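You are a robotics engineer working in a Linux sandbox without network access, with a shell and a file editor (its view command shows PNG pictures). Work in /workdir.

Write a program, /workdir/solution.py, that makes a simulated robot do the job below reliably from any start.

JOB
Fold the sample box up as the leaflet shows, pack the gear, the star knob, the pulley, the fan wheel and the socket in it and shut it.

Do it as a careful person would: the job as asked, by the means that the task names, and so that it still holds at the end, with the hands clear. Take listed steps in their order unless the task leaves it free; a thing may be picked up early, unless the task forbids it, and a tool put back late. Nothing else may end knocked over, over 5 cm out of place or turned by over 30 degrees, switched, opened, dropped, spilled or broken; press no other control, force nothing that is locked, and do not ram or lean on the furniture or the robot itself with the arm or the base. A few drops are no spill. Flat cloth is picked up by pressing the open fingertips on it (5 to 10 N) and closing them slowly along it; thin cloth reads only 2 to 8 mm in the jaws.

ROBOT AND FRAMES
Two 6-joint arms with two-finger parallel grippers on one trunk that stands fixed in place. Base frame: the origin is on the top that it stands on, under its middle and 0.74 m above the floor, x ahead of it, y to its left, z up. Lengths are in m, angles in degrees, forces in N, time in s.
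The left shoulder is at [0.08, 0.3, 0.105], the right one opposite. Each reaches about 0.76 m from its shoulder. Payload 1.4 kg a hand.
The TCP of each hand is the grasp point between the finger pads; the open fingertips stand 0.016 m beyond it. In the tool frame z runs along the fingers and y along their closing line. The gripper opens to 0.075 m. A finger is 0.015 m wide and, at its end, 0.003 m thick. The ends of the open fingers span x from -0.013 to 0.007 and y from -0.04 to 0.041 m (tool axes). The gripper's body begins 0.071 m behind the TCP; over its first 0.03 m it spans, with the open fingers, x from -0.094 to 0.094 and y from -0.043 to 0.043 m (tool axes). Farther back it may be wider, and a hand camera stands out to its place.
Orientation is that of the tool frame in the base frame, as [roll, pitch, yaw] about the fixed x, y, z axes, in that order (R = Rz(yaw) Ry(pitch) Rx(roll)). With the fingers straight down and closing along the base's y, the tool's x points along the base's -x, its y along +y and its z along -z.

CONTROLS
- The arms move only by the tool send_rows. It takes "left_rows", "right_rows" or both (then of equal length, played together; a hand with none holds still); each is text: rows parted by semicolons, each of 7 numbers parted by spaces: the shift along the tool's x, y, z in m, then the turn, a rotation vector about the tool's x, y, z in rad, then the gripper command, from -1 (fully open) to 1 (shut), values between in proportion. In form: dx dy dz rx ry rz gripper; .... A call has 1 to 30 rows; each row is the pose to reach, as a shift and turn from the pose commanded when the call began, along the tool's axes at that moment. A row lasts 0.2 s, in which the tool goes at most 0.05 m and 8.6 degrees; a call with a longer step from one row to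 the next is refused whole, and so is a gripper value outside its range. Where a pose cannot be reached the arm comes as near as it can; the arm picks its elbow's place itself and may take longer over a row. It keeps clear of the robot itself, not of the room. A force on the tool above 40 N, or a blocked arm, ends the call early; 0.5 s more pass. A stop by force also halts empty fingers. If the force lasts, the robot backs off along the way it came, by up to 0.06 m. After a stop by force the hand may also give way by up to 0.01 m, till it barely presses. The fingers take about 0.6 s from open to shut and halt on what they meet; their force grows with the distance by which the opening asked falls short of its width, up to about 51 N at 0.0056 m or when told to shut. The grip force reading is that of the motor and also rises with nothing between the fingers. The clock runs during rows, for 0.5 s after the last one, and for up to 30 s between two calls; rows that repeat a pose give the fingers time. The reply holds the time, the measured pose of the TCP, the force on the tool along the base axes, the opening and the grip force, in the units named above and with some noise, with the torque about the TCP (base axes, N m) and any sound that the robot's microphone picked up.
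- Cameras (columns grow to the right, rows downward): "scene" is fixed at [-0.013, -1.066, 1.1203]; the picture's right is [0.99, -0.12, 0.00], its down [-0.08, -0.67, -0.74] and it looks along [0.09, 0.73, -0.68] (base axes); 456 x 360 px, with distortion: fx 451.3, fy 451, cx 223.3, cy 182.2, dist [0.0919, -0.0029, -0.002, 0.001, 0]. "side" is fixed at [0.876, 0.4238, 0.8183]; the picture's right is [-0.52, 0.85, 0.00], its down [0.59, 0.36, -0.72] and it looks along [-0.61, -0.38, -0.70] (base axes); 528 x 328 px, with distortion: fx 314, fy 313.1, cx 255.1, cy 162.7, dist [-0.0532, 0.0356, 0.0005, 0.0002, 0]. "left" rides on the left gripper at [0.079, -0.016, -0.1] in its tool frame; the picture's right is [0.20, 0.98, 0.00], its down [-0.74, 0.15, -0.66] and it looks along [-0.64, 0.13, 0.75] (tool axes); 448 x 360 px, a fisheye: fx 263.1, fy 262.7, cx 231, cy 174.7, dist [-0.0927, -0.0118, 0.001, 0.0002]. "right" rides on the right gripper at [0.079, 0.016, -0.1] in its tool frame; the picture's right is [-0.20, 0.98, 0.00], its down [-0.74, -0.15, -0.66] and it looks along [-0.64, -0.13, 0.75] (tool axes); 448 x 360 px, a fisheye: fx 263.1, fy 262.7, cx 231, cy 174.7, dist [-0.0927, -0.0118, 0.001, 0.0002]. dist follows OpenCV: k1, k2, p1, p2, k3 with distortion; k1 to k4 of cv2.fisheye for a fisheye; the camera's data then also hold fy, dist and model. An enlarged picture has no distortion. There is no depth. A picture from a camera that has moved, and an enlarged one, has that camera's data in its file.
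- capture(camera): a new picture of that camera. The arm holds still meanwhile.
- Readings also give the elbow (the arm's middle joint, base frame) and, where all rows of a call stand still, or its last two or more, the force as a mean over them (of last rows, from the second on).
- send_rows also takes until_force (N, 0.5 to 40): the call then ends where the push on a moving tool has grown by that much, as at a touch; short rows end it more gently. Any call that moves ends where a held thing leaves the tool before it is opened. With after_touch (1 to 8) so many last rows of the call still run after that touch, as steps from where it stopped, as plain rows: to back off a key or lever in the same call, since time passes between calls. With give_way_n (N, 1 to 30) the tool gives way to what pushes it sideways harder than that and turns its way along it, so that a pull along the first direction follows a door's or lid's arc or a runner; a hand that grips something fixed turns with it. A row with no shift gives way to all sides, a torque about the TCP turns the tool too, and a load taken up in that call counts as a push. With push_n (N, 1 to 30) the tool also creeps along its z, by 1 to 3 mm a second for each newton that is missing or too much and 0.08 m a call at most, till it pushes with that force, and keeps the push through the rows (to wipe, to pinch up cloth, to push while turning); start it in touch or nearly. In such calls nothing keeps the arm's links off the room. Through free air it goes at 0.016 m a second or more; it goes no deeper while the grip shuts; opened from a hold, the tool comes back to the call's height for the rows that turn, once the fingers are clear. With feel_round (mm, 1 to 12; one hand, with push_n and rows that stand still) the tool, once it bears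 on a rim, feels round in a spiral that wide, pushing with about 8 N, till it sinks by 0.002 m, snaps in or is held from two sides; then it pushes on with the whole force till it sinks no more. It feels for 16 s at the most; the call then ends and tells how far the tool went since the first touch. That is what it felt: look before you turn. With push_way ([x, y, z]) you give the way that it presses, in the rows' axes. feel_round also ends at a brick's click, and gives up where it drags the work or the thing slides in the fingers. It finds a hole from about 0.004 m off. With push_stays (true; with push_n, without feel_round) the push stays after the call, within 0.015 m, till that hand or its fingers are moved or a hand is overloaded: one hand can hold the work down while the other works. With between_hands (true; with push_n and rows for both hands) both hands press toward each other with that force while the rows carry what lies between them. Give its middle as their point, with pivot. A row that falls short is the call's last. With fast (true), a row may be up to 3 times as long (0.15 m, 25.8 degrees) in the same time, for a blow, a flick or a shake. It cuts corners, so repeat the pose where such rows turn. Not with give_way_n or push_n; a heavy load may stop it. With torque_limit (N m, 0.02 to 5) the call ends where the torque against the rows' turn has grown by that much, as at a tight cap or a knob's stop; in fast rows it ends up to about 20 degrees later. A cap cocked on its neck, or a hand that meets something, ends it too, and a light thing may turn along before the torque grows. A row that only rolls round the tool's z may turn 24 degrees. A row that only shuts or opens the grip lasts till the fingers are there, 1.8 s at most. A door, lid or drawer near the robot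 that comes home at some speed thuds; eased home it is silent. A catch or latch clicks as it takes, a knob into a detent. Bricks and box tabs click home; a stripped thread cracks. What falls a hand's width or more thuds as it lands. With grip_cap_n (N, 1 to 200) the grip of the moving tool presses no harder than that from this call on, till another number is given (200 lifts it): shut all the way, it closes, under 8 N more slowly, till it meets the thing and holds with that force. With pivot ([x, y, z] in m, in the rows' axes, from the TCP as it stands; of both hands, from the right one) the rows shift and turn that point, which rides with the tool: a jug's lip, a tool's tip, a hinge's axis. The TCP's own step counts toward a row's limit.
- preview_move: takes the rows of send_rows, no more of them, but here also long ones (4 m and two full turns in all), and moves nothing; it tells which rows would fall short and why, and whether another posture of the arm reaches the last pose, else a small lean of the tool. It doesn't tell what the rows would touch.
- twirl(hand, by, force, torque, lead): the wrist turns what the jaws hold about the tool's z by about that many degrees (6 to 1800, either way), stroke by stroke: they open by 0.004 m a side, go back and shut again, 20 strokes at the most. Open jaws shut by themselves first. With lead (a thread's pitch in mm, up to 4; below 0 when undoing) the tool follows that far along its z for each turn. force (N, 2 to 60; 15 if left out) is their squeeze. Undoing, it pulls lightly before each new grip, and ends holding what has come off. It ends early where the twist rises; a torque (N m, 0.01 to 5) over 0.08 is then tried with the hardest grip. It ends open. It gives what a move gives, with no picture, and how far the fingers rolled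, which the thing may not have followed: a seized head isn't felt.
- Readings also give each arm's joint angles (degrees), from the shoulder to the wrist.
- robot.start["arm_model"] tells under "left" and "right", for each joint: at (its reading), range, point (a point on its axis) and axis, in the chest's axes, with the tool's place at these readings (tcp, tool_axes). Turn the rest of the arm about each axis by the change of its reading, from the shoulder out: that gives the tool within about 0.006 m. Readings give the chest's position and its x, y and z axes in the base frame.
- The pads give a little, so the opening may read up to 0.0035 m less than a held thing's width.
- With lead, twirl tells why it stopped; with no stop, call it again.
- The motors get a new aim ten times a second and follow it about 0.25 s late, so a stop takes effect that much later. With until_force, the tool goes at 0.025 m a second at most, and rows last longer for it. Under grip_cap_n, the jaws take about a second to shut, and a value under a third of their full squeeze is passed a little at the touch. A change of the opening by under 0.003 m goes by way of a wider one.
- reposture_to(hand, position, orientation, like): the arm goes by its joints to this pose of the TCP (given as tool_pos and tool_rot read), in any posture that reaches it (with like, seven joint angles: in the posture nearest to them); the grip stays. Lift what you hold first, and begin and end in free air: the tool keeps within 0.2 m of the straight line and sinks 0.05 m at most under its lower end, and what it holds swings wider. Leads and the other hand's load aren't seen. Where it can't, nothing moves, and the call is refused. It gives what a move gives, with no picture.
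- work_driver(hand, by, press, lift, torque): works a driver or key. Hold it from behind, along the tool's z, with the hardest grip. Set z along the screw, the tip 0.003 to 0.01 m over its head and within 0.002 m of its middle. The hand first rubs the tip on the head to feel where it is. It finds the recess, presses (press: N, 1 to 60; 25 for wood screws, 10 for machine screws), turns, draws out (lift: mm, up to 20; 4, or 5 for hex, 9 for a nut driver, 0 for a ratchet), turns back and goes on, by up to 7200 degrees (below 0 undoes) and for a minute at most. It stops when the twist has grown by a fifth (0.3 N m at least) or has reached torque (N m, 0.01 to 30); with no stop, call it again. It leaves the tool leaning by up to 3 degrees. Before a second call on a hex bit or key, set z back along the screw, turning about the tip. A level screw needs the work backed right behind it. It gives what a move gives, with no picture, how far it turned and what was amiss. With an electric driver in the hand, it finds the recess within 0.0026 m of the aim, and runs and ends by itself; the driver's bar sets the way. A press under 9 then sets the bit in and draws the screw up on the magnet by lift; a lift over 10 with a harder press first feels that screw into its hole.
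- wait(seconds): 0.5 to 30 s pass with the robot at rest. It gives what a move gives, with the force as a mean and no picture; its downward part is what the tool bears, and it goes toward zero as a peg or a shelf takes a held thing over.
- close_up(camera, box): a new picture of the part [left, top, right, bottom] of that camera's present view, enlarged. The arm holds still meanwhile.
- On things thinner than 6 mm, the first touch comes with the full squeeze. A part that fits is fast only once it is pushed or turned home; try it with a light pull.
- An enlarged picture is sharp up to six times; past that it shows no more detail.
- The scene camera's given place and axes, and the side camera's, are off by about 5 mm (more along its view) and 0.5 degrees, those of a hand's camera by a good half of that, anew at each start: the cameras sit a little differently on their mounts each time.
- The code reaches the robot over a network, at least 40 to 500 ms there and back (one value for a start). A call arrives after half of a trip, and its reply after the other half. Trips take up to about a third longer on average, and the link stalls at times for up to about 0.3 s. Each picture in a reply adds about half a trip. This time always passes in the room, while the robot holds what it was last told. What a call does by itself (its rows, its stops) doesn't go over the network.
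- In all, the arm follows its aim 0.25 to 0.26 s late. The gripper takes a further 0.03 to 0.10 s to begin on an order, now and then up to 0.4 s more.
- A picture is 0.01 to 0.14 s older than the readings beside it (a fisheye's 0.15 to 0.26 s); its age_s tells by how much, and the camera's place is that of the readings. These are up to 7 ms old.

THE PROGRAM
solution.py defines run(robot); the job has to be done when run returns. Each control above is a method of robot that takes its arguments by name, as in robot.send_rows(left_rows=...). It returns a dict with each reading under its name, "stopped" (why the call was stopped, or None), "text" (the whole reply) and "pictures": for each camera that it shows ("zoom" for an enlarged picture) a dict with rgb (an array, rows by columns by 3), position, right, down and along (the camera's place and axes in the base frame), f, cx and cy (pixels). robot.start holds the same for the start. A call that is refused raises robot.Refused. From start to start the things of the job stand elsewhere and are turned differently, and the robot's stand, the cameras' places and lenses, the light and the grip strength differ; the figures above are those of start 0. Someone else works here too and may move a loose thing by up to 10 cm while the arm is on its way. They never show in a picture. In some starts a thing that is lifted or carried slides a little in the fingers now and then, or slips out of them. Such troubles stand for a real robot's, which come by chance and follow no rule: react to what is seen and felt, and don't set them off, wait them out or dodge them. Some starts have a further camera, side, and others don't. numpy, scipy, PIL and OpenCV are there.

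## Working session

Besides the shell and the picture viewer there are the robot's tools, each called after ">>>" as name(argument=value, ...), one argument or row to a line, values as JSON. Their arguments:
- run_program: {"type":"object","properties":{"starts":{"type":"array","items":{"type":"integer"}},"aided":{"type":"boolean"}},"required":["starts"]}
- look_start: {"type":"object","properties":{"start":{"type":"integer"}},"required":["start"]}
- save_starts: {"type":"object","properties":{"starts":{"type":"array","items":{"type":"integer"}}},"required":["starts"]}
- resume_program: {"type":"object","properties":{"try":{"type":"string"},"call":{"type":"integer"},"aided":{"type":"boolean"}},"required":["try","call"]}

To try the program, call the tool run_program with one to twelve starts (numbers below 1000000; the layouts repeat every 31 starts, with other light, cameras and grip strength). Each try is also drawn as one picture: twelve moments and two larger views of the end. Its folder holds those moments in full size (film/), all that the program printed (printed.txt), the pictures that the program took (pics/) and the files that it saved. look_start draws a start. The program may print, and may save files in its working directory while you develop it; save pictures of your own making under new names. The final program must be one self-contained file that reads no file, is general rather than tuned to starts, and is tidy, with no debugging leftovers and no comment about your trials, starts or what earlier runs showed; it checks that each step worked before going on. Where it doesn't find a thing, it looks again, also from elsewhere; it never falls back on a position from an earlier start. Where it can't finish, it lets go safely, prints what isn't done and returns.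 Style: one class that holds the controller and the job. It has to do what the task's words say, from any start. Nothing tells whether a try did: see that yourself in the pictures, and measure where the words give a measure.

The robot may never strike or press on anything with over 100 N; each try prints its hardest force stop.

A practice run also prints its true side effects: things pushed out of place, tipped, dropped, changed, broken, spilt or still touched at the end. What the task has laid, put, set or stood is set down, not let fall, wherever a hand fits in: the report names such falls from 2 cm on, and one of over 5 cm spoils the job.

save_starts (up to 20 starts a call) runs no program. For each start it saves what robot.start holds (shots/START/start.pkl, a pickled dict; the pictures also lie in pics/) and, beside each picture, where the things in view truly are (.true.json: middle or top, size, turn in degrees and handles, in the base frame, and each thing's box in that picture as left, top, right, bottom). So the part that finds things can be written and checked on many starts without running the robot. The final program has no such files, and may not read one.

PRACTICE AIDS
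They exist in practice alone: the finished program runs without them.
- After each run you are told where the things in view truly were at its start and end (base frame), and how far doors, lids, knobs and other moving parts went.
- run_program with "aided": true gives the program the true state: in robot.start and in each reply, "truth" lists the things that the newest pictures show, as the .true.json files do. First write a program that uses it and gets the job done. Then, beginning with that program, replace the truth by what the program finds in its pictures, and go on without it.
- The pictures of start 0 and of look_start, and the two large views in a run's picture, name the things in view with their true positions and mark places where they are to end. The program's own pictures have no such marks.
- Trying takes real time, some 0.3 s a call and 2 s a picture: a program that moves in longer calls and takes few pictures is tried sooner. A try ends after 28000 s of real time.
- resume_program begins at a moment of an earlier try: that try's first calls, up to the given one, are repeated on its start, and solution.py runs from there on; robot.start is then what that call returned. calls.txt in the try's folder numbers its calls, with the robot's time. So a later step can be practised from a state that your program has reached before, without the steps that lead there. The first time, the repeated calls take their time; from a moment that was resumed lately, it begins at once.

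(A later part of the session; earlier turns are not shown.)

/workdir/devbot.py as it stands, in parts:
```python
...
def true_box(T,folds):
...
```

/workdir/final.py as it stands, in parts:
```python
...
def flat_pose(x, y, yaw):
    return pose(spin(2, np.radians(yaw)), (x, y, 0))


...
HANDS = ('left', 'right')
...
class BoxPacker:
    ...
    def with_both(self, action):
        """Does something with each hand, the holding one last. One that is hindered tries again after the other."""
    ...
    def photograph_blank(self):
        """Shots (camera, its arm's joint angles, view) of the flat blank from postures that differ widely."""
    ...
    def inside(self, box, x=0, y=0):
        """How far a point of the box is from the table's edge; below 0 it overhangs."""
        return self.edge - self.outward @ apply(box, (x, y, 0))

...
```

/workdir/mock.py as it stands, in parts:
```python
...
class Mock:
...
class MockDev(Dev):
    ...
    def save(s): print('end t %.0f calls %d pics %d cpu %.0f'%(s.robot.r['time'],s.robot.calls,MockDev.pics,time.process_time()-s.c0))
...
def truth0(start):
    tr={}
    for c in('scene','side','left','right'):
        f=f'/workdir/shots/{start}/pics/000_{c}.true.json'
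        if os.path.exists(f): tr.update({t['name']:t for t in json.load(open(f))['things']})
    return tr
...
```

```bash
cd /workdir && cmp solution.py final_v8.py && echo same && diff -rq src src_v8; wc -l src/*.py; cat src/d_look.py
```

```text
same
   358 src/a_geo.py
   346 src/b_see.py
   403 src/c_ctl.py
   226 src/d_look.py
   405 src/e_fold.py
   131 src/f_pack.py
   164 src/g_job.py
  2033 total

    # ------------------------------------------------------------ looking

    def camera(self, name):
        return self.eye(name, self.joints(name) if name in HANDS else None, self.arms, self.mounts)

    @staticmethod
    def eye(camera, q, arms, mounts):
        return mounts[camera] if q is None else forward(arms[camera], q) @ mounts[camera]

    def view_of(self, camera, picture):
        balls = [FIXED_BALLS]
        for hand in HANDS:
            arm = np.c_[self.bulk(hand)[0], RADII + 3]
            balls += [arm if hand != camera else arm[(BALLS[:, 0] < 3) | (BALLS[:, 3] > -90)], self.finger_balls(hand)]
        return make_view(picture, self.camera(camera), self.greys[camera], np.vstack(balls))

    def shoot(self, camera, points=None):
        """A new view. That of a fixed camera is enlarged around the points, if there are any."""
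        if camera in HANDS or points is None:
            return self.view_of(camera, self.call('capture', camera=camera)['pictures'][camera])
        lens = self.lenses[camera]
        size = np.array(lens['rgb'].shape[1::-1])
        uv = pixels(View(lens, self.mounts[camera], *[None] * 4), points)
        half = size / 2 * np.clip(((np.ptp(uv, axis=0) + 14) / size).max(), 1 / 6, 1)
        middle = np.clip((uv.min(0) + uv.max(0)) / 2, half, size - half)
        frame = [int(round(n)) for n in (*middle - half, *middle + half)]
        return self.view_of(camera, self.call('close_up', camera=camera, box=frame)['pictures']['zoom'])

    def corners(self):
        return np.vstack([apply(T, p.outline) for T, p in zip(placed(self.box, self.folds), PANELS.values())])

    def box_views(self, zoom=True):
        """Views of the box from the fixed cameras and from the hands that face it. An arm that presses is bent."""
        corners = self.corners()
        facing = [hand for hand in HANDS if not self.aim[hand].force.any()
                  and (unit(apply(inv(self.camera(hand)), corners))[:, 2] > 0.75).mean() > 0.12]
        return [self.shoot(camera, corners if zoom else None) for camera in self.fixed + facing]

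    def slack(self):
        """How far each fold may differ from what is believed."""
        slack = {name: 0.1 if abs(angle) < 3 or name in self.locked else 3 for name, angle in self.folds.items()}
        if self.folds['floor'] > 3:
            slack['back wall'] = 0.1
        return slack

    def best_fit(self, views, guesses):
        fits = [fit_box(views, guess, self.folds, self.slack(), (16, 10, 6, 4, 3)) for guess in guesses]
        return max(fits, key=lambda fit: fit[2])

    def persist(self, search):
        """Tries a search a few times; it is told whether to look from other places as well."""
        for attempt in range(4):
            try:
                return search(attempt > 0)
            except Trouble as trouble:
                if attempt == 3:
                    raise
                print(f'Looking again: {trouble}.')
                self.whim += 0.15
                self.back_off()
                self.with_both(self.park)

    def survey(self):
        """Finds the flat blank and calibrates on it, then finds the table's edge, the board and the parts."""
        views = self.persist(self.find_box)
        self.outward, self.edge = find_table_edge(views, self.box)
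        close = self.persist(lambda widely: self.locate_board(self.look_around() if widely else views))
        middle = np.r_[self.board.mean(0), BOARD_HEIGHT]
        self.parts = {name: find_part(name, close, middle, 150, partial(self.may_lie, name))[0] for name in SPOTS}

    def look_around(self):
        return [self.look_at(WORK_MIDDLE + y * Y, 400) for y in (-150, 100, 350)] + [self.shoot(camera) for camera in self.fixed]

    def find_box(self, widely):
        """Finds the flat blank and calibrates on it. Gives the views that served for that."""
        self.with_both(self.park)
        self.box = find_blank(self.look_around() if widely else [self.shoot(camera) for camera in self.fixed])
        self.with_both(self.park)
        shots = self.photograph_blank()
        self.calibrate(shots)
        return [view._replace(pose=self.eye(camera, q, self.arms, self.mounts)) for camera, q, view in shots]

    def locate_board(self, views):
        """Finds the board in the views and then in closer ones, which it gives."""
        corners = np.c_[find_board(views), np.full(4, BOARD_HEIGHT)]
        close = [self.look_at(corners.mean(0))] + [self.shoot(camera, corners) for camera in self.fixed]
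        self.board = find_board(close)
        return close

    def viewpoint(self, hand, target, lean, slant, roll, distance):
        """The hand's pose that shows a point past the fingers."""
        out = unit((target - FOOT[hand]) * (1, 1, 0))
        R = tool((0, 0, 0), out * lean + cross(Z, out) * slant * SIGN[hand] - Z, -out)[:3, :3] @ spin(2, np.radians(roll * SIGN[hand]))
        return pose(R, target - R @ (np.array([79, 0, -116]) + unit((-0.36, 0, 0.93)) * distance))

    def look_at(self, target, distance=320):
        """A view of a point of the base frame from the hand that gets there best."""
        options = [Option(abs(lean) / 3 + abs(roll) / 300 + nearer / 400 + np.linalg.norm(target - FOOT[hand]) / 1000, hand,
                          [Way(inv(self.box) @ self.viewpoint(hand, target, lean, 0, roll, distance - nearer), OPEN)], None)
                   for hand, lean, roll, nearer in product(HANDS, (-0.2, 0, 0.25, 0.5, 0.8), (0, 45, -45, 90, -90), (0, 60))]
        option = self.alone(options, [self.obstacles()], {}).work
        self.let_go()
        self.clear_away(OTHER[option.hand], option)
        self.approach(option.hand, option.ways[0])
        return self.shoot(option.hand)

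    def photograph_blank(self):
        """Shots (camera, its arm's joint angles, view) of the flat blank from postures that differ widely."""
        shots = []
        for hand in HANDS:
            goals = [self.viewpoint(hand, apply(self.box, (0, y, 0)), *posture) for y, *posture in product(
                (-40, 40), (0, 0.3, 0.6, 0.9), (-0.6, -0.3, 0, 0.3, 0.6), range(-100, 101, 40), (230, 270, 320))]
            q = inverse(self.arms[hand], np.array(goals))
            q = q[(self.comfort(hand, q, OPEN, self.obstacles()) > 0.5) & (np.array(goals)[:, 2, 3] > 55)]
            heights = forward(self.arms[hand], q)[:, 2, 3]
            chosen = [self.joints(hand)]
            for _ in range(8 if len(q) else 0):
                chosen.append(q[(cdist(q, chosen).min(1) - heights / 200).argmax()])
            for posture in sorted(chosen[1:], key=lambda q: q[5]):
                if self.route(hand, posture, OPEN).freedom > 0.3:
                    with suppress(Trouble):
                        self.travel(hand, forward(self.arms[hand], posture), OPEN)
                        shots.append((hand, self.joints(hand), self.shoot(hand)))
            self.park(hand)
        margin = np.vstack([self.corners() + 40 * heading(a) for a in (0, 90, 180, 270)])
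        return shots + [(camera, None, self.shoot(camera, points)) for camera in self.fixed for points in (margin, None)]

    def sightings(self, shots):
        """Where the shots show the blank and the fingers: (camera, joint angles, thing, its pose in the camera, weights)."""
        def weights(information, *least):
            spread = inv(information + np.diag(np.repeat([1e-3, 10], 3))) + np.diag(np.repeat(least, 3) ** 2)
            return np.linalg.cholesky(inv(spread)).T

        sightings = []
        for camera, q, view in shots:
            guesses = likely_poses([view], self.folds, self.box[:3, 3], 64, bearing(self.box[:, 0]) + np.arange(-9, 10, 3))
            fits = [fit_outline(view, blank_edges, guess, (16, 12, 9, 6, 4, 3, 3)) for guess in guesses[:2] + [self.box]]
            blank, information, count = max(fits, key=lambda fit: fit[2])
            if count > 35:
                sightings.append((camera, q, 'blank', inv(view.pose) @ blank, weights(information / 4, 0.6, 0.003 if camera in HANDS else 0.015)))
        for hand in HANDS:
            views = [view for camera, _, view in shots if camera == hand]
            if views:
                light = np.max([cv2.GaussianBlur(np.float32(view.picture['rgb']).mean(-1), (0, 0), 0.6) for view in views], 0)
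                view = views[0]._replace(pose=self.mounts[hand], card=-light / np.median(light))
                fingers, information, count = fit_outline(view, finger_edges, np.eye(4), (7, 5, 3, 2, 2))
                if count > 28:
                    sightings.append((hand, np.zeros(6), 'fingers', inv(view.pose) @ fingers, weights(information * 2, 0.3, 0.002)))
        return sightings

    def calibrate(self, shots):
        """Fits the arms, the cameras' mounts and the blank's pose to the shots.

        An arm's joints have offsets, and its foot is shifted and tilted; the errors about cancel at its first posture.
        """
        sightings, cameras = self.sightings(shots), list(self.mounts)
        doubt = np.concatenate([[0.005, 0.012, 0.01, 0.06, 0.04, 0.06, 15, 8, 8, 0.006, 0.005, 0.002] * 2, [20, 20, 3]]
                               + [np.array([5, 5, 9, 0.009, 0.009, 0.009]) * (0.4 if camera in HANDS else 1) for camera in cameras])

        def unpack(x):
            arms = {hand: Arm(SIGN[hand], NOMINAL[hand].foot @ nudge(v[6:] + FOOT_TILT), v[:6])
                    for hand, v in zip(HANDS, x[:24].reshape(2, 12))}
            mounts = {camera: self.mounts[camera] @ nudge(v) for camera, v in zip(cameras, x[27:].reshape(-1, 6))}
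            return arms, self.box @ flat_pose(*x[24:27]), mounts

        def misses(scaled):
            arms, box, mounts = unpack(scaled * doubt)
            rows = [scaled] + [((forward(arms[hand], q) - forward(NOMINAL[hand], q)) @ TIP_TO_TCP)[:3, 3] / 2
                               for hand, q in self.first_postures.items()]
            for camera, q, thing, sighted, weights in sightings:
                miss = inv(self.eye(camera, q, arms, mounts) @ sighted) @ box if thing == 'blank' else inv(mounts[camera] @ sighted)
                rows.append(weights @ np.r_[miss[:3, 3], to_rotvec(miss[:3, :3])])
            return np.concatenate(rows)

        fit = least_squares(misses, np.zeros(len(doubt)), loss='soft_l1', f_scale=3, max_nfev=12)
        fit = least_squares(misses, fit.x, loss='cauchy', f_scale=2.5, max_nfev=12)
        misfits = np.linalg.norm(fit.fun[len(doubt) + 6:].reshape(-1, 6), axis=1)
        agreeing = [sighting[0] for sighting, misfit in zip(sightings, misfits) if misfit < 7]
        self.note(f'calibration {len(shots)} {misfits} prior {np.linalg.norm(fit.x):.1f} {np.abs(fit.x).max():.1f}')
        fixed = [camera for camera in self.fixed if camera in agreeing]
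        if not fixed or min(map(agreeing.count, HANDS)) < 4 or len(agreeing) < 0.7 * len(sightings) or np.abs(fit.x).max() > 7:
            raise Trouble('the pictures of the flat box do not agree')
        self.fixed, (self.arms, self.box, self.mounts) = fixed, unpack(fit.x * doubt)
        for hand in HANDS:
            self.aim[hand] = self.aim[hand]._replace(pose=forward(self.arms[hand], inverse(NOMINAL[hand], self.commanded[hand])))

    def understand(self, views, outcomes):
        """Fits the box to the views and tells how well. Its folds are one of the outcomes, most likely the first."""
        unsure, expected = outcomes[0] if outcomes else {}, self.folds
        movers = [name for name, swings in zip(NAMES, SWINGS[:, np.isin(NAMES, list(unsure))]) if swings.any()]

        def likelihood(outcome):
            surprise = max(abs(outcome[name] - angle) for name, angle in unsure.items())
            return evidence(views, box, {**folds, **outcome}, movers) - min(6, surprise / 3)

        for _ in range(3):
            box, folds, _ = fit_box(views, self.box, self.folds, {**self.slack(), **dict.fromkeys(unsure, 0.1)})
            self.folds = {**expected, **max(outcomes, key=likelihood)} if unsure else expected
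            before = self.box
            self.box, self.folds, share = fit_box(views, box, self.folds, self.slack(), (4, 3, 3))
            if apart(before, self.box)[0] < 5:
                break
        return share

    def look(self, outcomes=()):
        """Updates the box's pose and folds from new pictures. If it is not where it was, it is searched for."""
        box, folds = self.box, self.folds
        if self.understand(self.box_views(), outcomes) <= 0.5:
            near, self.box, self.folds = self.box, box, folds
            views, yaws = self.box_views(zoom=False), bearing(box[:, 0]) + np.arange(-60, 61, 4)
            self.box = self.best_fit(views, likely_poses(views, folds, box[:3, 3], 140, yaws))[0]
            if self.understand(self.box_views(), outcomes) < (0.3 if apart(near, self.box)[0] < 4 else 0.5):
                self.box, self.folds = box, folds
                raise Trouble('the box is not seen as it should be')
        found, self.box = self.box, box
        self.parts, self.box = self.parts_with_box_at(found), found

    def review(self, outcomes=()):
        """Like look, but if the box is not made out, the arms make room and a hand looks at it too."""
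        def search(widely):
            if widely:
                self.look_at(self.box[:3, 3], 380)
            self.look(outcomes)

        self.persist(search)
```

```bash
cd /workdir && cat src/c_ctl.py
```

```text
# ---------------------------------------------------------------- the controller and the job

Way = namedtuple('Way', 'pose width force', defaults=(0.0, np.zeros(3)))
Option = namedtuple('Option', 'cost hand ways choice')
Rated = namedtuple('Rated', 'merit option bulk')
Plan = namedtuple('Plan', 'merit work hold result mishaps', defaults=((),))
Route = namedtuple('Route', 'freedom stops')
Task = namedtuple('Task', 'what step done')

HOVER = 70.0
CARRY_GRIP = 22
PARKING = {'left': 15, 'right': -55}
WORK_MIDDLE = np.array([300.0, -10, 0])
DETOURS = np.random.default_rng(0).normal(0, 0.35, (240, 6))


def moved(way, d):
    return way._replace(pose=shifted(way.pose, d))


def astride(rear_tip, lean, width, force, side, slant, along):
    """A way with the jaws closing in the box's long section, given by the fingertip nearer to the lid."""
    fingers, slant = leaning(90, lean), slant * np.interp(abs(lean), [0, 40], [0.5, 1])
    middle = rear_tip - leaning(90, lean + 90) * width / 2 - fingers * 6 * abs(sin(slant)) + X * along
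    return Way(tool(middle, fingers * cos(slant) + X * sin(slant), side * X), width, force)


def around(point, turn, lean, height, width):
    """A way with the jaws around a part that lies at a point, or this high above that."""
    return Way(tool(point + (2.5 + 6 * sin(lean) + height) * Z, leaning(turn + 180, lean), heading(turn)), width)


def on_panel(name, y, gap, *angles):
    """A point on the middle line of a panel, a gap outside it, and the inward direction; angles as for lid_folds."""
    T = panel_poses({**FLAT, **lid_folds(*angles)})[name]
    return apply(T, (0, y, -gap)), T[:3, 2]


def tucking(slope, bend, load, grasp, gap=0, width=30):
    """A way with one fingertip on the lid's flap and the other one over the lid."""
    spot, inward = on_panel('lid flap', 288.5, 0.5 + gap, 88, slope - 88, bend)
    return astride(spot + leaning(90, 130) * width, 40, width, load * (inward - 0.3 * Z), *grasp)


class BoxPacker:
    def __init__(self, robot):
        self.robot = robot
        self.reading = robot.start
        self.arms = dict(NOMINAL)
        self.first_postures = {hand: self.joints(hand) for hand in HANDS}
        self.commanded = {hand: self.read_pose(hand) for hand in HANDS}
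        self.aim = {hand: Way(self.read_pose(hand), self.width(hand)) for hand in HANDS}
        self.holder = None
        self.box = np.eye(4)
        self.folds = dict(FLAT)
        self.outward, self.edge = X, np.inf
        self.board = None
        self.parts = {}
        self.load = None
        self.fallen = set()
        self.clicks = 0
        self.locked = set()
        self.whim = 0.0
        self.dice = np.random.default_rng(0)
        self.lenses = robot.start['pictures']
        self.greys = {camera: grey_of(picture['rgb']) for camera, picture in self.lenses.items()}
        self.fixed = [camera for camera in self.lenses if camera not in HANDS]
        self.mounts = {camera: camera_pose(picture) for camera, picture in self.lenses.items()}
        self.mounts.update({hand: inv(self.read_pose(hand)) @ self.mounts[hand] for hand in HANDS})

    # ------------------------------------------------------------ readings

    def read_pose(self, hand):
        roll, pitch, yaw = np.radians(self.reading[f'{hand}_tool_rot'])
        R = spin(2, yaw) @ spin(1, pitch) @ spin(0, roll)
        return pose(R, np.multiply(self.reading[f'{hand}_tool_pos'], 1000)) @ inv(TIP_TO_TCP)

    def joints(self, hand):
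        return inverse(NOMINAL[hand], self.read_pose(hand))

    def bulk(self, hand):
        return bulk(self.arms[hand], self.joints(hand))

    def finger_balls(self, hand):
        """Balls (x, y, z, radius) that cover a hand's fingers."""
        T, centres = forward(self.arms[hand], self.joints(hand)), FINGER_BALLS[:, :3] + self.width(hand) / 2 * Y
        return np.vstack([np.c_[apply(T, centres * (1, side, 1)), FINGER_BALLS[:, 3]] for side in (1, -1)])

    def tip(self, hand):
        """Where the fingertips truly are, in the box frame."""
        return inv(self.box) @ forward(self.arms[hand], self.joints(hand))

    def width(self, hand):
        return self.reading[f'{hand}_width'] * 1000

    def call(self, control, **arguments):
        try:
            reply = getattr(self.robot, control)(**arguments)
        except self.robot.Refused as refusal:
            raise Trouble(f'{control} was refused: {refusal}') from None
        if 'left_tool_pos' in reply:
            self.reading = reply
        self.clicks += str(reply.get('heard')).count('click')
        return reply

    # ------------------------------------------------------------ moving

    def send(self, hand, rows, **options):
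        """Plays rows of (joint angles, width). A stop leaves both hands commanded to where they stand."""
        while rows:
            start = inverse(NOMINAL[hand], self.commanded[hand])
            length, angle = apart(self.commanded[hand] @ TIP_TO_TCP, forward(NOMINAL[hand], rows[0][0]) @ TIP_TO_TCP)
            if length > 48 or angle > 8.3:
                rows = [(q, rows[0][1]) for q in np.linspace(start, rows[0][0], int(max(length / 20, angle / 4)) + 2)[1:-1]] + rows
            origin, text = inv(self.commanded[hand] @ TIP_TO_TCP), []
            for q, width in rows[:30]:
                goal = forward(NOMINAL[hand], q)
                step = origin @ goal @ TIP_TO_TCP
                numbers = [*step[:3, 3] / 1000, *to_rotvec(step[:3, :3]), np.clip(1 - 2 * width / OPEN, -1, 1)]
                text.append(' '.join(f'{n:.6f}' for n in numbers))
            reply = self.call('send_rows', **{f'{hand}_rows': ';'.join(text)}, **options)
            stop, short = reply['stopped'] or '', any(key.startswith(f'{hand} hand out of reach') for key in reply)
            self.commanded[hand] = self.read_pose(hand) if stop or short else goal
            if stop:
                self.commanded[OTHER[hand]] = self.read_pose(OTHER[hand])
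                if self.aim[OTHER[hand]].force.any():
                    self.follow(OTHER[hand], [self.aimed(OTHER[hand])])
            if 'left the tool' in stop and not self.load and not short:
                rows = rows[int((re.findall(r'row (\d+)', stop) or [30])[0]) - 1:]
            elif stop or short:
                self.aim[hand] = Way(forward(self.arms[hand], self.joints(hand)), width)
                if 'until_force' in options:
                    return
                raise Trouble(f'the {hand} arm was stopped: {stop or "out of reach"}')
            else:
                rows = rows[30:]

    def follow(self, hand, ways, speed=20, turn=6.5, dwell=1, **options):
        """Takes the fingertips straight from way to way (box frame), aiming past by what the joints give."""
        rows, last = [], self.aim[hand]
        for way in ways:
            way = Way(self.box @ way.pose, way.width, self.box[:3, :3] @ way.force)
            length, angle = apart(last.pose @ TIP_TO_TCP, way.pose @ TIP_TO_TCP)
            count = int(max(length / speed, angle / turn, np.linalg.norm(way.force - last.force) / 3)) + 1
            for t in np.arange(1, count + 1) / count:
                q = inverse(self.arms[hand], blend(last.pose, way.pose, t))
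                q = q + give(self.arms[hand], q, last.force + t * (way.force - last.force))
                if joint_room(q) < -0.02:
                    raise Trouble(f'the {hand} arm cannot reach')
                rows.append((q, last.width + t * (way.width - last.width)))
            last = way
        self.aim[hand] = last
        self.send(hand, rows + rows[-1:] * dwell, **options)

    def aimed(self, hand):
        """The way that a hand was last sent to, in the box frame."""
        aim = self.aim[hand]
        return Way(inv(self.box) @ aim.pose, aim.width, aim.force @ self.box[:3, :3])

    def trim(self, hand, most=4.0):
        """Pushes harder or less hard, by a few newtons at most, till the fingertips are where they were sent."""
        way = self.aimed(hand)
        push, q = unit(way.force), self.joints(hand)
        gives = (inv(self.box) @ forward(self.arms[hand], q + give(self.arms[hand], q, self.box[:3, :3] @ push)) - self.tip(hand))[:3, 3] @ push
        extra = 0.0
        for _ in range(3):
            lag = (way.pose - self.tip(hand))[:3, 3] @ push
            if abs(lag) < 1.2 or abs(extra) >= most:
                break
            extra = np.clip(extra + lag / gives, -most, most)
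            self.follow(hand, [way._replace(force=way.force + extra * push)])
        return 1 + extra / np.linalg.norm(way.force)

    def grip(self, hand, width, force=200, dwell=3):
        self.aim[hand] = self.aim[hand]._replace(width=width)
        self.follow(hand, [self.aimed(hand)], dwell=dwell, grip_cap_n=force)

    def obstacles(self, without=(), folds=None, move=np.eye(4)):
        """Points on the card that stands off the table, on the parts and on the robot's post, in the base frame."""
        poses = panel_poses({**self.folds, **(folds or {})})
        points = np.vstack([apply(self.box @ move @ poses[name], DOTS[name]) for name in PANELS if name not in without])
        tops = [part.place + 18 * heading(a) + PART_HEIGHT * Z for name, part in self.parts.items()
                if name not in without and name != self.load for a in range(0, 360, 45)]
        return np.vstack([points[points[:, 2] > 6], *tops, POST])

    def comfort(self, hand, q, width, points, margins=(8, 15)):
        """For each posture in q (n, 6): 1 if it has room all round, below 0 if it is impossible."""
        balls = ball_centres(self.arms[hand], q)
        low = balls[..., 2] - RADII
        hands, width = forward(self.arms[hand], q), np.broadcast_to(width, len(q))
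        post = np.c_[np.hypot(balls[..., 0], balls[..., 1]) - RADII - np.where(low < 145, 55, 30),
                     np.hypot(hands[:, 0, 3], hands[:, 1, 3]) - width / 2 - 65]
        table = np.maximum(low, balls @ self.outward - RADII - self.edge)[:, BALLS[:, 0] > 0]
        score = np.min([(joint_room(q) - 0.03) / 0.15, post.min(1) / 25, table.min(1) / 15,
                        (own_gap(balls) - 28) / 25], 0)
        open_ones = np.flatnonzero(score > 0)
        for some in np.array_split(open_ones, len(open_ones) // 100 + 1) if len(open_ones) else ():
            fingers = hand_gap(hands[some], width[some], points) - CARD / 2
            arm = (cdist(balls[some].reshape(-1, 3), points).min(1).reshape(len(some), -1) - RADII).min(1)
            score[some] = np.min([score[some], fingers / margins[0], arm / margins[1]], 0)
        return np.minimum(score, 1)

    def freedom(self, hand, q, width, points):
        """How freely an arm swings through the postures q: 1 if it keeps well clear, or as clear as its ends allow."""
        arm, others = self.arms[hand], self.bulk(OTHER[hand])
        tips, mine = forward(arm, q)[:, :3, 3], bulk(arm, q)
        scores = [self.comfort(hand, q, width, points, (24, 26)), (tips[:, 2] - 12 - width / 5) / 30, (bulk_gap(mine, others) - 10) / 35,
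                  ((cdist(tips, others[0]) - RADII).min(1) - width / 2 - 10) / 35]
        if self.load:
            scores.append((cdist(tips + 12 * Z, points).min(1) - 24) / 20)
        score, gone = np.min(scores, 0), np.r_[0, np.cumsum(strides(mine[:, 0]) + 1e-6)]
        ramps = gone[-1] * np.array([0, 0.3, 0.7, 1]).clip((0, 0, 1 - 80 / gone[-1], 1), (0, 80 / gone[-1], 1, 1))
        wanted, least = (np.interp(gone, ramps, [min(score[0], k), k, k, min(score[-1], k)]) for k in (1, 0))
        return ((score - least + 0.03) / (wanted - least + 0.03)).min()

    def leg(self, hand, start, goal, width):
        """The route between two postures, straight or over one more posture. A long detour has to be worth it."""
        points, best = np.vstack([self.obstacles(), self.finger_balls(OTHER[hand])[:, :3]]), Route(0, None)
        detours = sorted(product((0, -20, 20), (0, -12, -25, -40), (0, -15, -30, 15), (0, -25), (0,), (0,)), key=np.linalg.norm)
        vias = [(start + goal) / 2 + np.radians(detour) for detour in detours]
        vias += [start + t * (goal - start) + detour for t, detour in zip(np.arange(len(DETOURS)) % 9 / 8, DETOURS)]
        for rank, via in enumerate(vias):
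            if best.freedom > 0.75 - rank / 600:
                break
            q = np.vstack([np.linspace(start, via, 7), np.linspace(via, goal, 7)[1:]])
            if self.freedom(hand, q, width, points) > best.freedom:
                counts = strides(ball_centres(self.arms[hand], q)) // 14 + 1
                q = np.vstack([np.linspace(a, b, int(count), endpoint=False) for a, b, count in zip(q, q[1:], counts)] + [goal])
                best = max(best, Route(self.freedom(hand, q, width, points), (start, via, goal)), key=lambda route: route.freedom)
        return best

    def route(self, hand, goal, width):
        """Like leg, from where the arm is and if need be by way of its parking place."""
        start, hub = inverse(self.arms[hand], np.array([self.aim[hand].pose, shifted(self.parking(hand), 50 * Z)]))
        width = max(width, self.width(hand))
        best = self.leg(hand, start, goal, width)
        if best.freedom < 0.3:
            first, second = self.leg(hand, start, hub, width), self.leg(hand, hub, goal, width)
            if min(first.freedom, second.freedom) > best.freedom:
                best = Route(min(first.freedom, second.freedom), first.stops + second.stops[1:])
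        return best

    def travel(self, hand, goal, width):
        """Swings the arm by its joints to a fingertip pose (base frame), clear of everything known."""
        distance, angle = apart(self.commanded[hand], self.read_pose(hand))
        if distance > 9 or angle > 2.5:
            self.note(f'RESYNC {distance} {angle}')
            self.commanded[hand] = self.read_pose(hand)
            self.aim[hand] = self.aim[hand]._replace(pose=self.box @ self.tip(hand))
        stops = self.route(hand, inverse(self.arms[hand], goal), width).stops
        if stops is None:
            raise Trouble(f'no free way for the {hand} arm')
        rows = []
        for a, b in zip(stops, stops[1:]):
            path = forward(self.arms[hand], np.linspace(a, b, 13)) @ TIP_TO_TCP
            steps = np.array([apart(A, B) for A, B in zip(path, path[1:])])
            rows += [(q, width) for q in np.linspace(a, b, int(12 * (steps / (44, 7.8)).max()) + 2)[1:]]
        self.aim[hand] = Way(goal, width)
        self.send(hand, rows + rows[-1:], grip_cap_n=CARRY_GRIP if self.load else 200)
        if self.stretch(hand, goal) > 0:
            self.call('wait', seconds=3)

    def stretch(self, hand, T):
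        """Above 0 where the arm is so nearly straight that the hand takes long to come to rest."""
        return max(0, 1 - np.degrees(inverse(self.arms[hand], T)[2]) / 50)

    def parking(self, hand):
        return tool(FOOT[hand] + 280 * heading(PARKING[hand]) + 140 * Z, leaning(PARKING[hand], 20), -heading(PARKING[hand]))

    def park(self, hand):
        if hand == self.holder:
            self.let_go()
        if apart(self.aim[hand].pose, self.parking(hand))[0] > 5:
            self.travel(hand, self.parking(hand), 0)

    # ------------------------------------------------------------ choosing hands and postures

    def rate(self, options, scenes):
        """The possible options, best first. scenes gives the obstacles for each way; the last one serves for the rest."""
        rated = []
        for hand in HANDS:
            own = [option for option in options if option.hand == hand]
            if not own:
                continue
            q = inverse(self.arms[hand], self.box @ np.array([[way.pose for way in option.ways] for option in own]))
            score = np.where(joint_room(q).min(1) > 0, 1.0, -1.0)
            for k in range(q.shape[1]):
                left = np.flatnonzero(score > 0)
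                widths = [own[i].ways[k].width for i in left]
                score[left] = np.minimum(score[left], self.comfort(hand, q[left, k], widths, scenes[min(k, len(scenes) - 1)]))
            merit = score - [option.cost for option in own] + self.whim * self.dice.uniform(-1, 1, len(own))
            rated += [Rated(merit[i], own[i], bulk(self.arms[hand], q[i])) for i in np.flatnonzero(score > 0)]
        return sorted(rated, key=lambda r: -r.merit)

    def paired(self, work, partners, result):
        """The plan with the best pair of a rated way to work and a rated posture of the other arm."""
        best, best_merit = None, -np.inf
        for worker in work[:60]:
            free = [p for p in partners if p.option.hand != worker.option.hand][:150]
            if not free or worker.merit + free[0].merit <= best_merit:
                continue
            gaps = bulk_gap(np.array([p.bulk for p in free]), worker.bulk).min(1)
            for partner, gap in zip(free, gaps):
                merit = worker.merit + partner.merit - max(0, 35 - gap) / 20
                if gap > 10 and merit > best_merit:
                    best, best_merit = Plan(min(worker.merit, partner.merit + 0.2), worker.option, partner.option, result), merit
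        if best is None:
            raise Trouble('no posture was found for the arms')
        return best

    def clear_away(self, hand, option):
        """Parks a hand if it is near where the other one is going to be."""
        arm = self.arms[option.hand]
        postures = inverse(arm, self.box @ np.array([way.pose for way in option.ways]))
        if bulk_gap(bulk(arm, postures), self.bulk(hand)).min() < 45:
            self.park(hand)

    def approach(self, hand, way):
        """Travels to a way (box frame); the other arm makes room unless it holds the box."""
        goal = self.box @ way.pose
        if self.holder != OTHER[hand] and self.route(hand, inverse(self.arms[hand], goal), way.width).freedom < 0.3:
            self.park(OTHER[hand])
        self.travel(hand, goal, way.width)

    def alone(self, options, scenes, result):
        """The plan with the best of the options for one hand, while the other one is parked."""
        parked = [Rated(1, Option(0, hand, [], None), bulk(arm, inverse(arm, self.parking(hand)[None]))) for hand, arm in self.arms.items()]
        return self.paired(self.rate(options, scenes), parked, result)._replace(hold=None)

    def with_holder(self, options, scenes, result, spots, stages, leans=(15, 30), towards=(180, 135, 225, 90, 270)):
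        """Like alone, but the other hand presses on one of the spots, clear of the folds in stages."""
        holds = []
        for (rank, spot), hand in product(enumerate(spots), HANDS):
            home = bearing(apply(inv(self.box), FOOT[hand])[:2] - spot)
            slants = [(0, 0)] + list(product(towards, leans))
            for (toward, lean), roll in product(slants, (0, 50, -50, 95, -95)):
                down = tool((*spot, CARD), leaning(home + toward, lean), heading(home + roll))
                ways = [Way(shifted(down, HOVER * Z)), Way(down, 0, -18 * Z)]
                holds.append(Option(rank / 30 + lean / 150 + abs(roll) / 2000, hand, ways, (toward, lean, roll)))
        if self.holder and np.hypot(*(self.tip(self.holder)[:2, 3] - spots).T).min() < 25:
            holds.append(Option(-0.3, self.holder, [self.aimed(self.holder)] * 2, 'stay'))
        points = np.vstack([self.obstacles(folds=folds) for folds in [{}] + stages])
        return self.paired(self.rate(options, scenes), self.rate(holds, [self.obstacles(), points]), result)

    def arrive(self, hand, way, planned):
        """Brings a hand to a way and checks that the box is still about where it was when that was planned."""
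        self.approach(hand, way)
        self.look()
        if np.abs(apply(inv(planned) @ self.box, PANELS['floor'].outline) - PANELS['floor'].outline).max() > 14:
            raise Trouble('the box has been moved')

    def take_up(self, plan):
        """Sets the holding hand down and brings the working hand to its first way."""
        work, hold, planned = plan.work, plan.hold, self.box
        if hold is None:
            self.let_go()
            self.clear_away(OTHER[work.hand], work)
        elif hold.choice != 'stay':
            self.let_go()
            self.clear_away(work.hand, hold)
            self.arrive(hold.hand, hold.ways[0], planned)
            down = hold.ways[1]
            self.holder = hold.hand
            self.follow(hold.hand, [Way(shifted(down.pose, height * Z)) for height in (6, 5, 0)] + [down])
        self.arrive(work.hand, work.ways[0], planned)

    def let_go(self):
        """Lifts the hand that holds the box down."""
        if self.holder:
            hand, self.holder = self.holder, None
            down = self.aimed(hand).pose
            self.follow(hand, [Way(down), Way(shifted(down, HOVER * Z))], dwell=0)

    def lift_out(self, hand):
        """Takes a hand out of the work, from wherever it is."""
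        if hand == self.holder:
            self.let_go()
        here, width = self.tip(hand), min(OPEN, self.width(hand) + 10) * (self.width(hand) > 1)
        if here[2, 3] > 60 and hand_gap((self.box @ here)[None], width, self.obstacles())[0] > 10:
            return
        for back in (35, 15, 0):
            out = here @ pose(p=-back * Z)
            up = shifted(out, max(10, HOVER - out[2, 3]) * Z)
            if joint_room(inverse(self.arms[hand], self.box @ np.array([out, up]))).min() > 0:
                self.aim[hand] = self.aim[hand]._replace(width=width)
                self.follow(hand, [Way(T, width) for T in (here, here, out, up)], speed=12)
                return

    def with_both(self, action):
        """Does something with each hand, the holding one last. One that is hindered tries again after the other."""
        waiting = sorted(HANDS, key=lambda hand: hand == self.holder)
        for _ in range(4):
            if waiting:
                hand = waiting.pop(0)
                try:
                    action(hand)
                except Trouble:
                    waiting.append(hand)

    def back_off(self):
        self.with_both(self.lift_out)
```

```bash
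cd /workdir && cat t77.py t78.py t79.py; cat mock.py; cat ed.py; nproc
```

```text
import glob,re,numpy as np
from PIL import Image,ImageDraw
A=Image.new('RGB',(4*400,3*320));B=Image.new('RGB',(4*400,3*320))
for k,d in enumerate(sorted(glob.glob('runs/062_*'))):
    P=sorted(glob.glob(d+'/pics/*.png'),key=lambda p:int(p.split('/')[-1].split('_')[0]))
    names=[p.split('_')[-1][:-4] for p in P];ns=[int(p.split('/')[-1].split('_')[0]) for p in P]
    # the last lone hand picture followed directly by a look is the check after the last set-down
    idx=[i for i in range(1,len(P)-1) if names[i] in('left','right') and ns[i]-ns[i-1]>1 and ns[i+1]==ns[i]+1 and names[i+1]=='zoom']
    i=idx[-1];im=Image.open(P[i]).convert('RGB').resize((400,320));ImageDraw.Draw(im).text((4,4),d[9:]+' '+str(ns[i]),fill='yellow');A.paste(im,(k%4*400,k//4*320))
    j=[i for i in range(len(P)) if names[i]=='zoom' and ns[i]-ns[i-1]>1][-1]
    im=Image.open(P[j]).convert('RGB').resize((400,320));ImageDraw.Draw(im).text((4,4),d[9:]+' '+str(ns[j]),fill='yellow');B.paste(im,(k%4*400,k//4*320))
A.save('/tmp/inside.png');B.save('/tmp/shut.png')
from mock import *
import glob
from PIL import Image
def pic(f):
    j=json.load(open(f[:-4]+'.json'));j['rgb']=np.array(Image.open(f).convert('RGB'));return j
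d='runs/063_start155054/pics/'
print(json.load(open(d+'012_left.json')))
m=Mock(155054);b=MockDev(m);b.with_both(b.park)
b.box=find_blank([b.view_of(c,pic(d+f)) for c,f in(('scene','003_scene.png'),('side','004_side.png'))]);print(b.box[:2,3],bearing(b.box[:,0]))
def parts(b,hand,q,width):
    balls=ball_centres(b.arms[hand],q);low=balls[...,2]-RADII;H=forward(b.arms[hand],q);pts=b.obstacles()
    return dict(tip=H[:,:3,3],room=(joint_room(q)-.03)/.15,post=(np.hypot(balls[...,0],balls[...,1])-RADII-np.where(low<145,55,30)).min(1),hpost=np.hypot(H[:,0,3],H[:,1,3])-width/2-65,table=low[:,BALLS[:,0]>0].min(1),own=own_gap(balls)-28,fing=hand_gap(H,width,pts),arm=(cdist(balls.reshape(-1,3),pts).min(1).reshape(len(q),-1)-RADII).min(1))
old=b.route
def route(hand,goal,width):
    r=old(hand,goal,width);print(hand,'from',np.degrees(b.joints(hand)),'to',np.degrees(goal),'%.2f'%r.freedom,'cam',b.camera(hand)[:3,3]);return r
b.route=route
try: b.photograph_blank()
except Trouble as e: print('TROUBLE',e)
print(parts(b,'left',b.joints('left')[None],75))
from mock import *
import glob
from PIL import Image
from off import draw,sheet
def pic(f):
    j=json.load(open(f[:-4]+'.json'));j['rgb']=np.array(Image.open(f).convert('RGB'));return j
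def set_hand(b,hand,p):
    T=camera_pose(p)@inv(b.mounts[hand])@TIP_TO_TCP;b.reading={**b.reading,hand+'_tool_pos':T[:3,3]/1e3,hand+'_tool_rot':Ro.from_matrix(T[:3,:3]).as_euler('xyz',degrees=True),hand+'_width':.075}
def load(run,start):
    "the views of a run without a log, by call number"
    d=f'runs/{run}/';ns=[int(l.split()[0]) for l in open(d+'calls.txt') if 'capture' in l or 'close_up' in l]
    fs=sorted((f for f in glob.glob(d+'pics/*.png') if '/000_' not in f),key=lambda f:int(os.path.basename(f).split('_')[0]));return dict(zip(ns,fs))
def shots_of(b,F,a,z):
    out=[];rest=dict(b.reading)
    for n in range(a,z+1):
        if n not in F: continue
        p=pic(F[n]);c=F[n].split('_')[-1][:-4];b.reading=dict(rest)
        if c=='zoom': c=min(b.fixed,key=lambda c:np.linalg.norm(np.subtract(p['position'],b.lenses[c]['position'])))
        if c in HANDS: set_hand(b,c,p)
        out.append((c,b.joints(c) if c in HANDS else None,b.view_of(c,p)))
    b.reading=rest;return out
if __name__=='__main__':
    F=load('063_start713051',713051);m=Mock(713051);b=MockDev(m);b.with_both(b.park);b.note=lambda t,*a:print(t)
    tb=true_box(truth0(713051),b.folds)[0];print('true',tb[:2,3],bearing(tb[:,0]))
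    for (a,z),(c,e) in (((3,4),(5,33)),((34,42),(43,73)),((74,82),(83,113))):
        b.box=find_blank([v for _,_,v in shots_of(b,F,a,z)]);print('blank',errs(b.box,{},tb,{}));S=shots_of(b,F,c,e);sg=b.sightings(S)
        print([(s[0][0],s[2][0]) for s in sg]);print([s[0][0] for s in S])
        for s in sg:
            if s[2]=='blank': D=inv(tb)@b.eye(s[0],s[1],b.arms,b.mounts)@s[3];print('  ',s[0],D[:3,3],np.degrees(to_rotvec(D[:3,:3])))
        try: b.calibrate(S);print('OK',errs(b.box,{},tb,{}),*((np.degrees(b.arms[h].offsets),b.arms[h].foot[:3,3]-FOOT[h]) for h in HANDS))
        except Trouble as t: print(t)
        if a==3: sheet([draw(v,placed(b.box,FLAT),1) for _,_,v in S],6,'/tmp/a.png',(300,240))
from devbot import *
from scipy.spatial.transform import Rotation as Ro
class Refused(Exception): pass
class Mock:
    Refused=Refused
    def __init__(s,start):
        s.start=pickle.load(open(f'/workdir/shots/{start}/start.pkl','rb'));s.r={k:v for k,v in s.start.items() if k.startswith(('left','right','time'))};s.r.update(stopped=None,text='',heard='click, click',left_grasp_force=10,right_grasp_force=10);s.calls=0
    def send_rows(s,**a):
        s.calls+=1
        for h in HANDS:
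            if h+'_rows' not in a: continue
            T0=pose(Ro.from_euler('xyz',s.r[h+'_tool_rot'],degrees=True).as_matrix(),s.r[h+'_tool_pos']);P=np.eye(4);rows=[np.array(r.split(),float) for r in a[h+'_rows'].split(';')];assert len(rows)<=30
            for r in rows:
                T=nudge(r[:6]);d,w=apart(P,T);P=T
                if d>.05 or w>8.6: raise Refused(f'step {d} {w}')
            T=T0@T;s.r[h+'_tool_pos']=list(T[:3,3]);s.r[h+'_tool_rot']=list(Ro.from_matrix(T[:3,:3]).as_euler('xyz',degrees=True))
            cap=s.__dict__[h]=a.get('grip_cap_n',s.__dict__.get(h,200))
            s.r[h+'_width']=(1-r[6])*.0375 if r[6]<1 else {11:.068,13:.068,25:.002,CARRY_GRIP:.038}.get(cap,0)
        s.r['time']+=.2*len(rows)+.8;return dict(s.r)
    def wait(s,seconds): s.r['time']+=seconds;return dict(s.r)
class MockDev(Dev):
    pics=0;quiet=False
    def look(s,*a,**k): MockDev.pics+=3
    def note(s,txt,hand=None):
        if txt.startswith('station'): print('   ',txt)
    def snap(s): pass
    def save(s): print('end t %.0f calls %d pics %d cpu %.0f'%(s.robot.r['time'],s.robot.calls,MockDev.pics,time.process_time()-s.c0))
    def shoot(s,*a): MockDev.pics+=1
    def spot_part(s,*a): return True
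def truth0(start):
    tr={}
    for c in('scene','side','left','right'):
        f=f'/workdir/shots/{start}/pics/000_{c}.true.json'
        if os.path.exists(f): tr.update({t['name']:t for t in json.load(open(f))['things']})
    return tr
def setup(b,start):
    tr=truth0(start);b.box=true_box(tr,b.folds)[0]
    b.outward,b.edge={23:(heading(0),379.),30:(heading(0),475.)}.get(start,(heading(-45),325.))
    b.parts={k:Part(np.r_[np.array(t['centre'][:2])*1e3,8],t['yaw']) for k,t in tr.items() if k in SPOTS}
    t=tr.get('sample board') or dict(centre=np.mean([tr[k]['centre'] for k in SPOTS if k!='socket']+[tr['socket']['centre']]*2,0),yaw=tr['gear']['yaw']);b.board=np.float32(apply(flat_pose(*np.array(t['centre'][:2])*1e3,t['yaw']),[(85,125,0),(-85,125,0),(-85,-125,0),(85,-125,0)])[:,:2])
if __name__=='__main__':
    for st in map(int,sys.argv[1:]):
        m=Mock(st);b=MockDev(m);setup(b,st);print('START',st,b.box[:2,3],'%.0f'%bearing(b.box[:,0]));MockDev.pics=0;b.go()
"edit helpers"
def sub(f,*pairs):
    f=f if '.' in f else __import__('glob').glob(f'/workdir/src/{f}_*.py')[0];s=open(f).read()
    for a,b in zip(pairs[::2],pairs[1::2]):
        assert s.count(a)>=1,(f,a)
        s=s.replace(a,b)
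    open(f,'w').write(s)
def cut(f,a,b,new):
    "replace from the text a up to (not including) the text b (None: the end)"
    f=f if '.' in f else __import__('glob').glob(f'/workdir/src/{f}_*.py')[0];s=open(f).read();i=s.index(a);j=s.index(b,i+1) if b else len(s)
    open(f,'w').write(s[:i]+new+s[j:])
2
```

```bash
cd /workdir && cat > t80.py <<'E'
import glob,sys,numpy as np
from PIL import Image,ImageDraw
A=Image.new('RGB',(4*400,3*320));B=Image.new('RGB',(4*400,3*320))
for k,d in enumerate(sorted(glob.glob(f'runs/{sys.argv[1]}_*'))):
    P=sorted(glob.glob(d+'/pics/*.png'),key=lambda p:int(p.split('/')[-1].split('_')[0]))
    names=[p.split('_')[-1][:-4] for p in P];ns=[int(p.split('/')[-1].split('_')[0]) for p in P]
    idx=[i for i in range(1,len(P)-1) if names[i] in('left','right') and ns[i]-ns[i-1]>1 and ns[i+1]==ns[i]+1 and names[i+1]=='zoom']
    js=[i for i in range(len(P)) if names[i]=='zoom' and ns[i]-ns[i-1]>1]
    for S,I in((A,idx),(B,js)):
        i=I[-1] if I else len(P)-1
        im=Image.open(P[i]).convert('RGB').resize((400,320));ImageDraw.Draw(im).text((4,4),d[9:]+' '+str(ns[i]),fill='yellow');S.paste(im,(k%4*400,k//4*320))
A.save('/tmp/inside.png');B.save('/tmp/shut.png')
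E
python3 t80.py 063
cat > t81.py <<'E'
from mock import *
MockDev.note=lambda *a,**k:None
for st in map(int,sys.argv[1:]):
    m=Mock(st);b=MockDev(m);b.with_both(b.park)
    b.box=true_box(truth0(st),b.folds)[0]
    rng=np.random.default_rng(st);b.box=b.box@flat_pose(*rng.normal(0,4,2),rng.normal(0,1))
    b.with_both(b.park)
    log=[];old=b.route;c0=time.process_time();t0=m.r['time']
    def route(hand,goal,width):
        r=old(hand,goal,width);log.append((hand[0],round(float(r.freedom),2)));return r
    b.route=route
    try: S=b.photograph_blank();n=[sum(s[0]==h for s in S) for h in HANDS]
    except Trouble as e: n='TROUBLE '+str(e)
    print(st,b.box[:2,3].round(),n,'t %.0f cpu %.0f'%(m.r['time']-t0,time.process_time()-c0),[l for l in log if l[1]<.6],flush=True)
E
(OMP_NUM_THREADS=1 timeout 500 python3 t81.py $(seq 0 15) > /tmp/a.txt 2>&1 &  OMP_NUM_THREADS=1 timeout 500 python3 t81.py $(seq 16 30) 155054 713051 > /tmp/b.txt 2>&1; wait); cat /tmp/a.txt /tmp/b.txt
```

```text
0 [188 -6.0] [7, 8] t 66 cpu 6 [('l', 0.33), ('l', 0.33), ('l', 0.16), ('l', 0.28), ('r', 0.44), ('r', 0.44), ('r', 0.3)]
1 [222 13.0] [8, 8] t 66 cpu 2 [('l', 0.37), ('l', 0.37), ('l', 0.38)]
2 [231 62] [8, 8] t 59 cpu 0 []
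3 [227 44] [8, 8] t 61 cpu 1 [('l', 0.55), ('l', 0.55)]
4 [269 71] [8, 8] t 64 cpu 1 [('l', 0.57), ('l', 0.57)]
5 [264 62] [8, 8] t 63 cpu 0 []
6 [251 66] [8, 8] t 62 cpu 1 []
7 [187 29] [7, 8] t 59 cpu 2 [('l', 0.11), ('l', 0.43), ('l', 0.43)]
8 [251 80] [8, 8] t 63 cpu 0 []
9 [217 25] [8, 8] t 63 cpu 1 []
10 [247 64] [8, 8] t 67 cpu 1 []
11 [215 61] [8, 8] t 69 cpu 3 [('l', 0.44), ('l', 0.44), ('l', 0.33), ('l', 0.33)]
12 [214 16.0] [8, 8] t 62 cpu 1 [('l', 0.52), ('l', 0.52), ('l', 0.42)]
13 [245 58] [8, 8] t 66 cpu 1 [('l', 0.54), ('l', 0.54)]
14 [252 81] [8, 8] t 62 cpu 0 []
15 [223 55] [7, 8] t 54 cpu 2 [('l', 0.02)]
16 [222 16.0] [8, 8] t 65 cpu 1 [('l', 0.46), ('l', 0.46), ('l', 0.48)]
17 [257 81] [8, 8] t 63 cpu 0 []
18 [227 21] [8, 8] t 63 cpu 1 []
19 [280 93] [8, 8] t 62 cpu 1 []
20 [228 63] [7, 8] t 60 cpu 2 [('l', 0.22), ('l', 0.56), ('l', 0.56)]
21 [248 63] [8, 8] t 67 cpu 1 []
22 [245 51] [8, 8] t 63 cpu 1 []
23 [194 102] [7, 8] t 60 cpu 2 [('l', 0.12)]
24 [215 27] [8, 8] t 63 cpu 1 [('l', 0.5), ('l', 0.5), ('l', 0.39)]
25 [266 108] [8, 8] t 61 cpu 0 []
26 [257 59] [8, 8] t 63 cpu 0 []
27 [214 18.0] [8, 8] t 63 cpu 1 [('l', 0.56), ('l', 0.56), ('l', 0.45)]
28 [267 59] [8, 8] t 64 cpu 1 []
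29 [188 -6.0] [7, 8] t 66 cpu 6 [('l', 0.33), ('l', 0.33), ('l', 0.16), ('l', 0.25), ('r', 0.47), ('r', 0.47), ('r', 0.19)]
30 [263 -165] [8, 8] t 66 cpu 0 []
155054 [192 97] [3, 8] t 53 cpu 7 [('l', 0.34), ('l', 0.34), ('l', 0.21), ('l', 0.0), ('l', 0.0), ('l', 0.0), ('l', 0.0), ('l', 0.0)]
713051 [239 60] [8, 8] t 65 cpu 1 [('l', 0.53), ('l', 0.53)]
```

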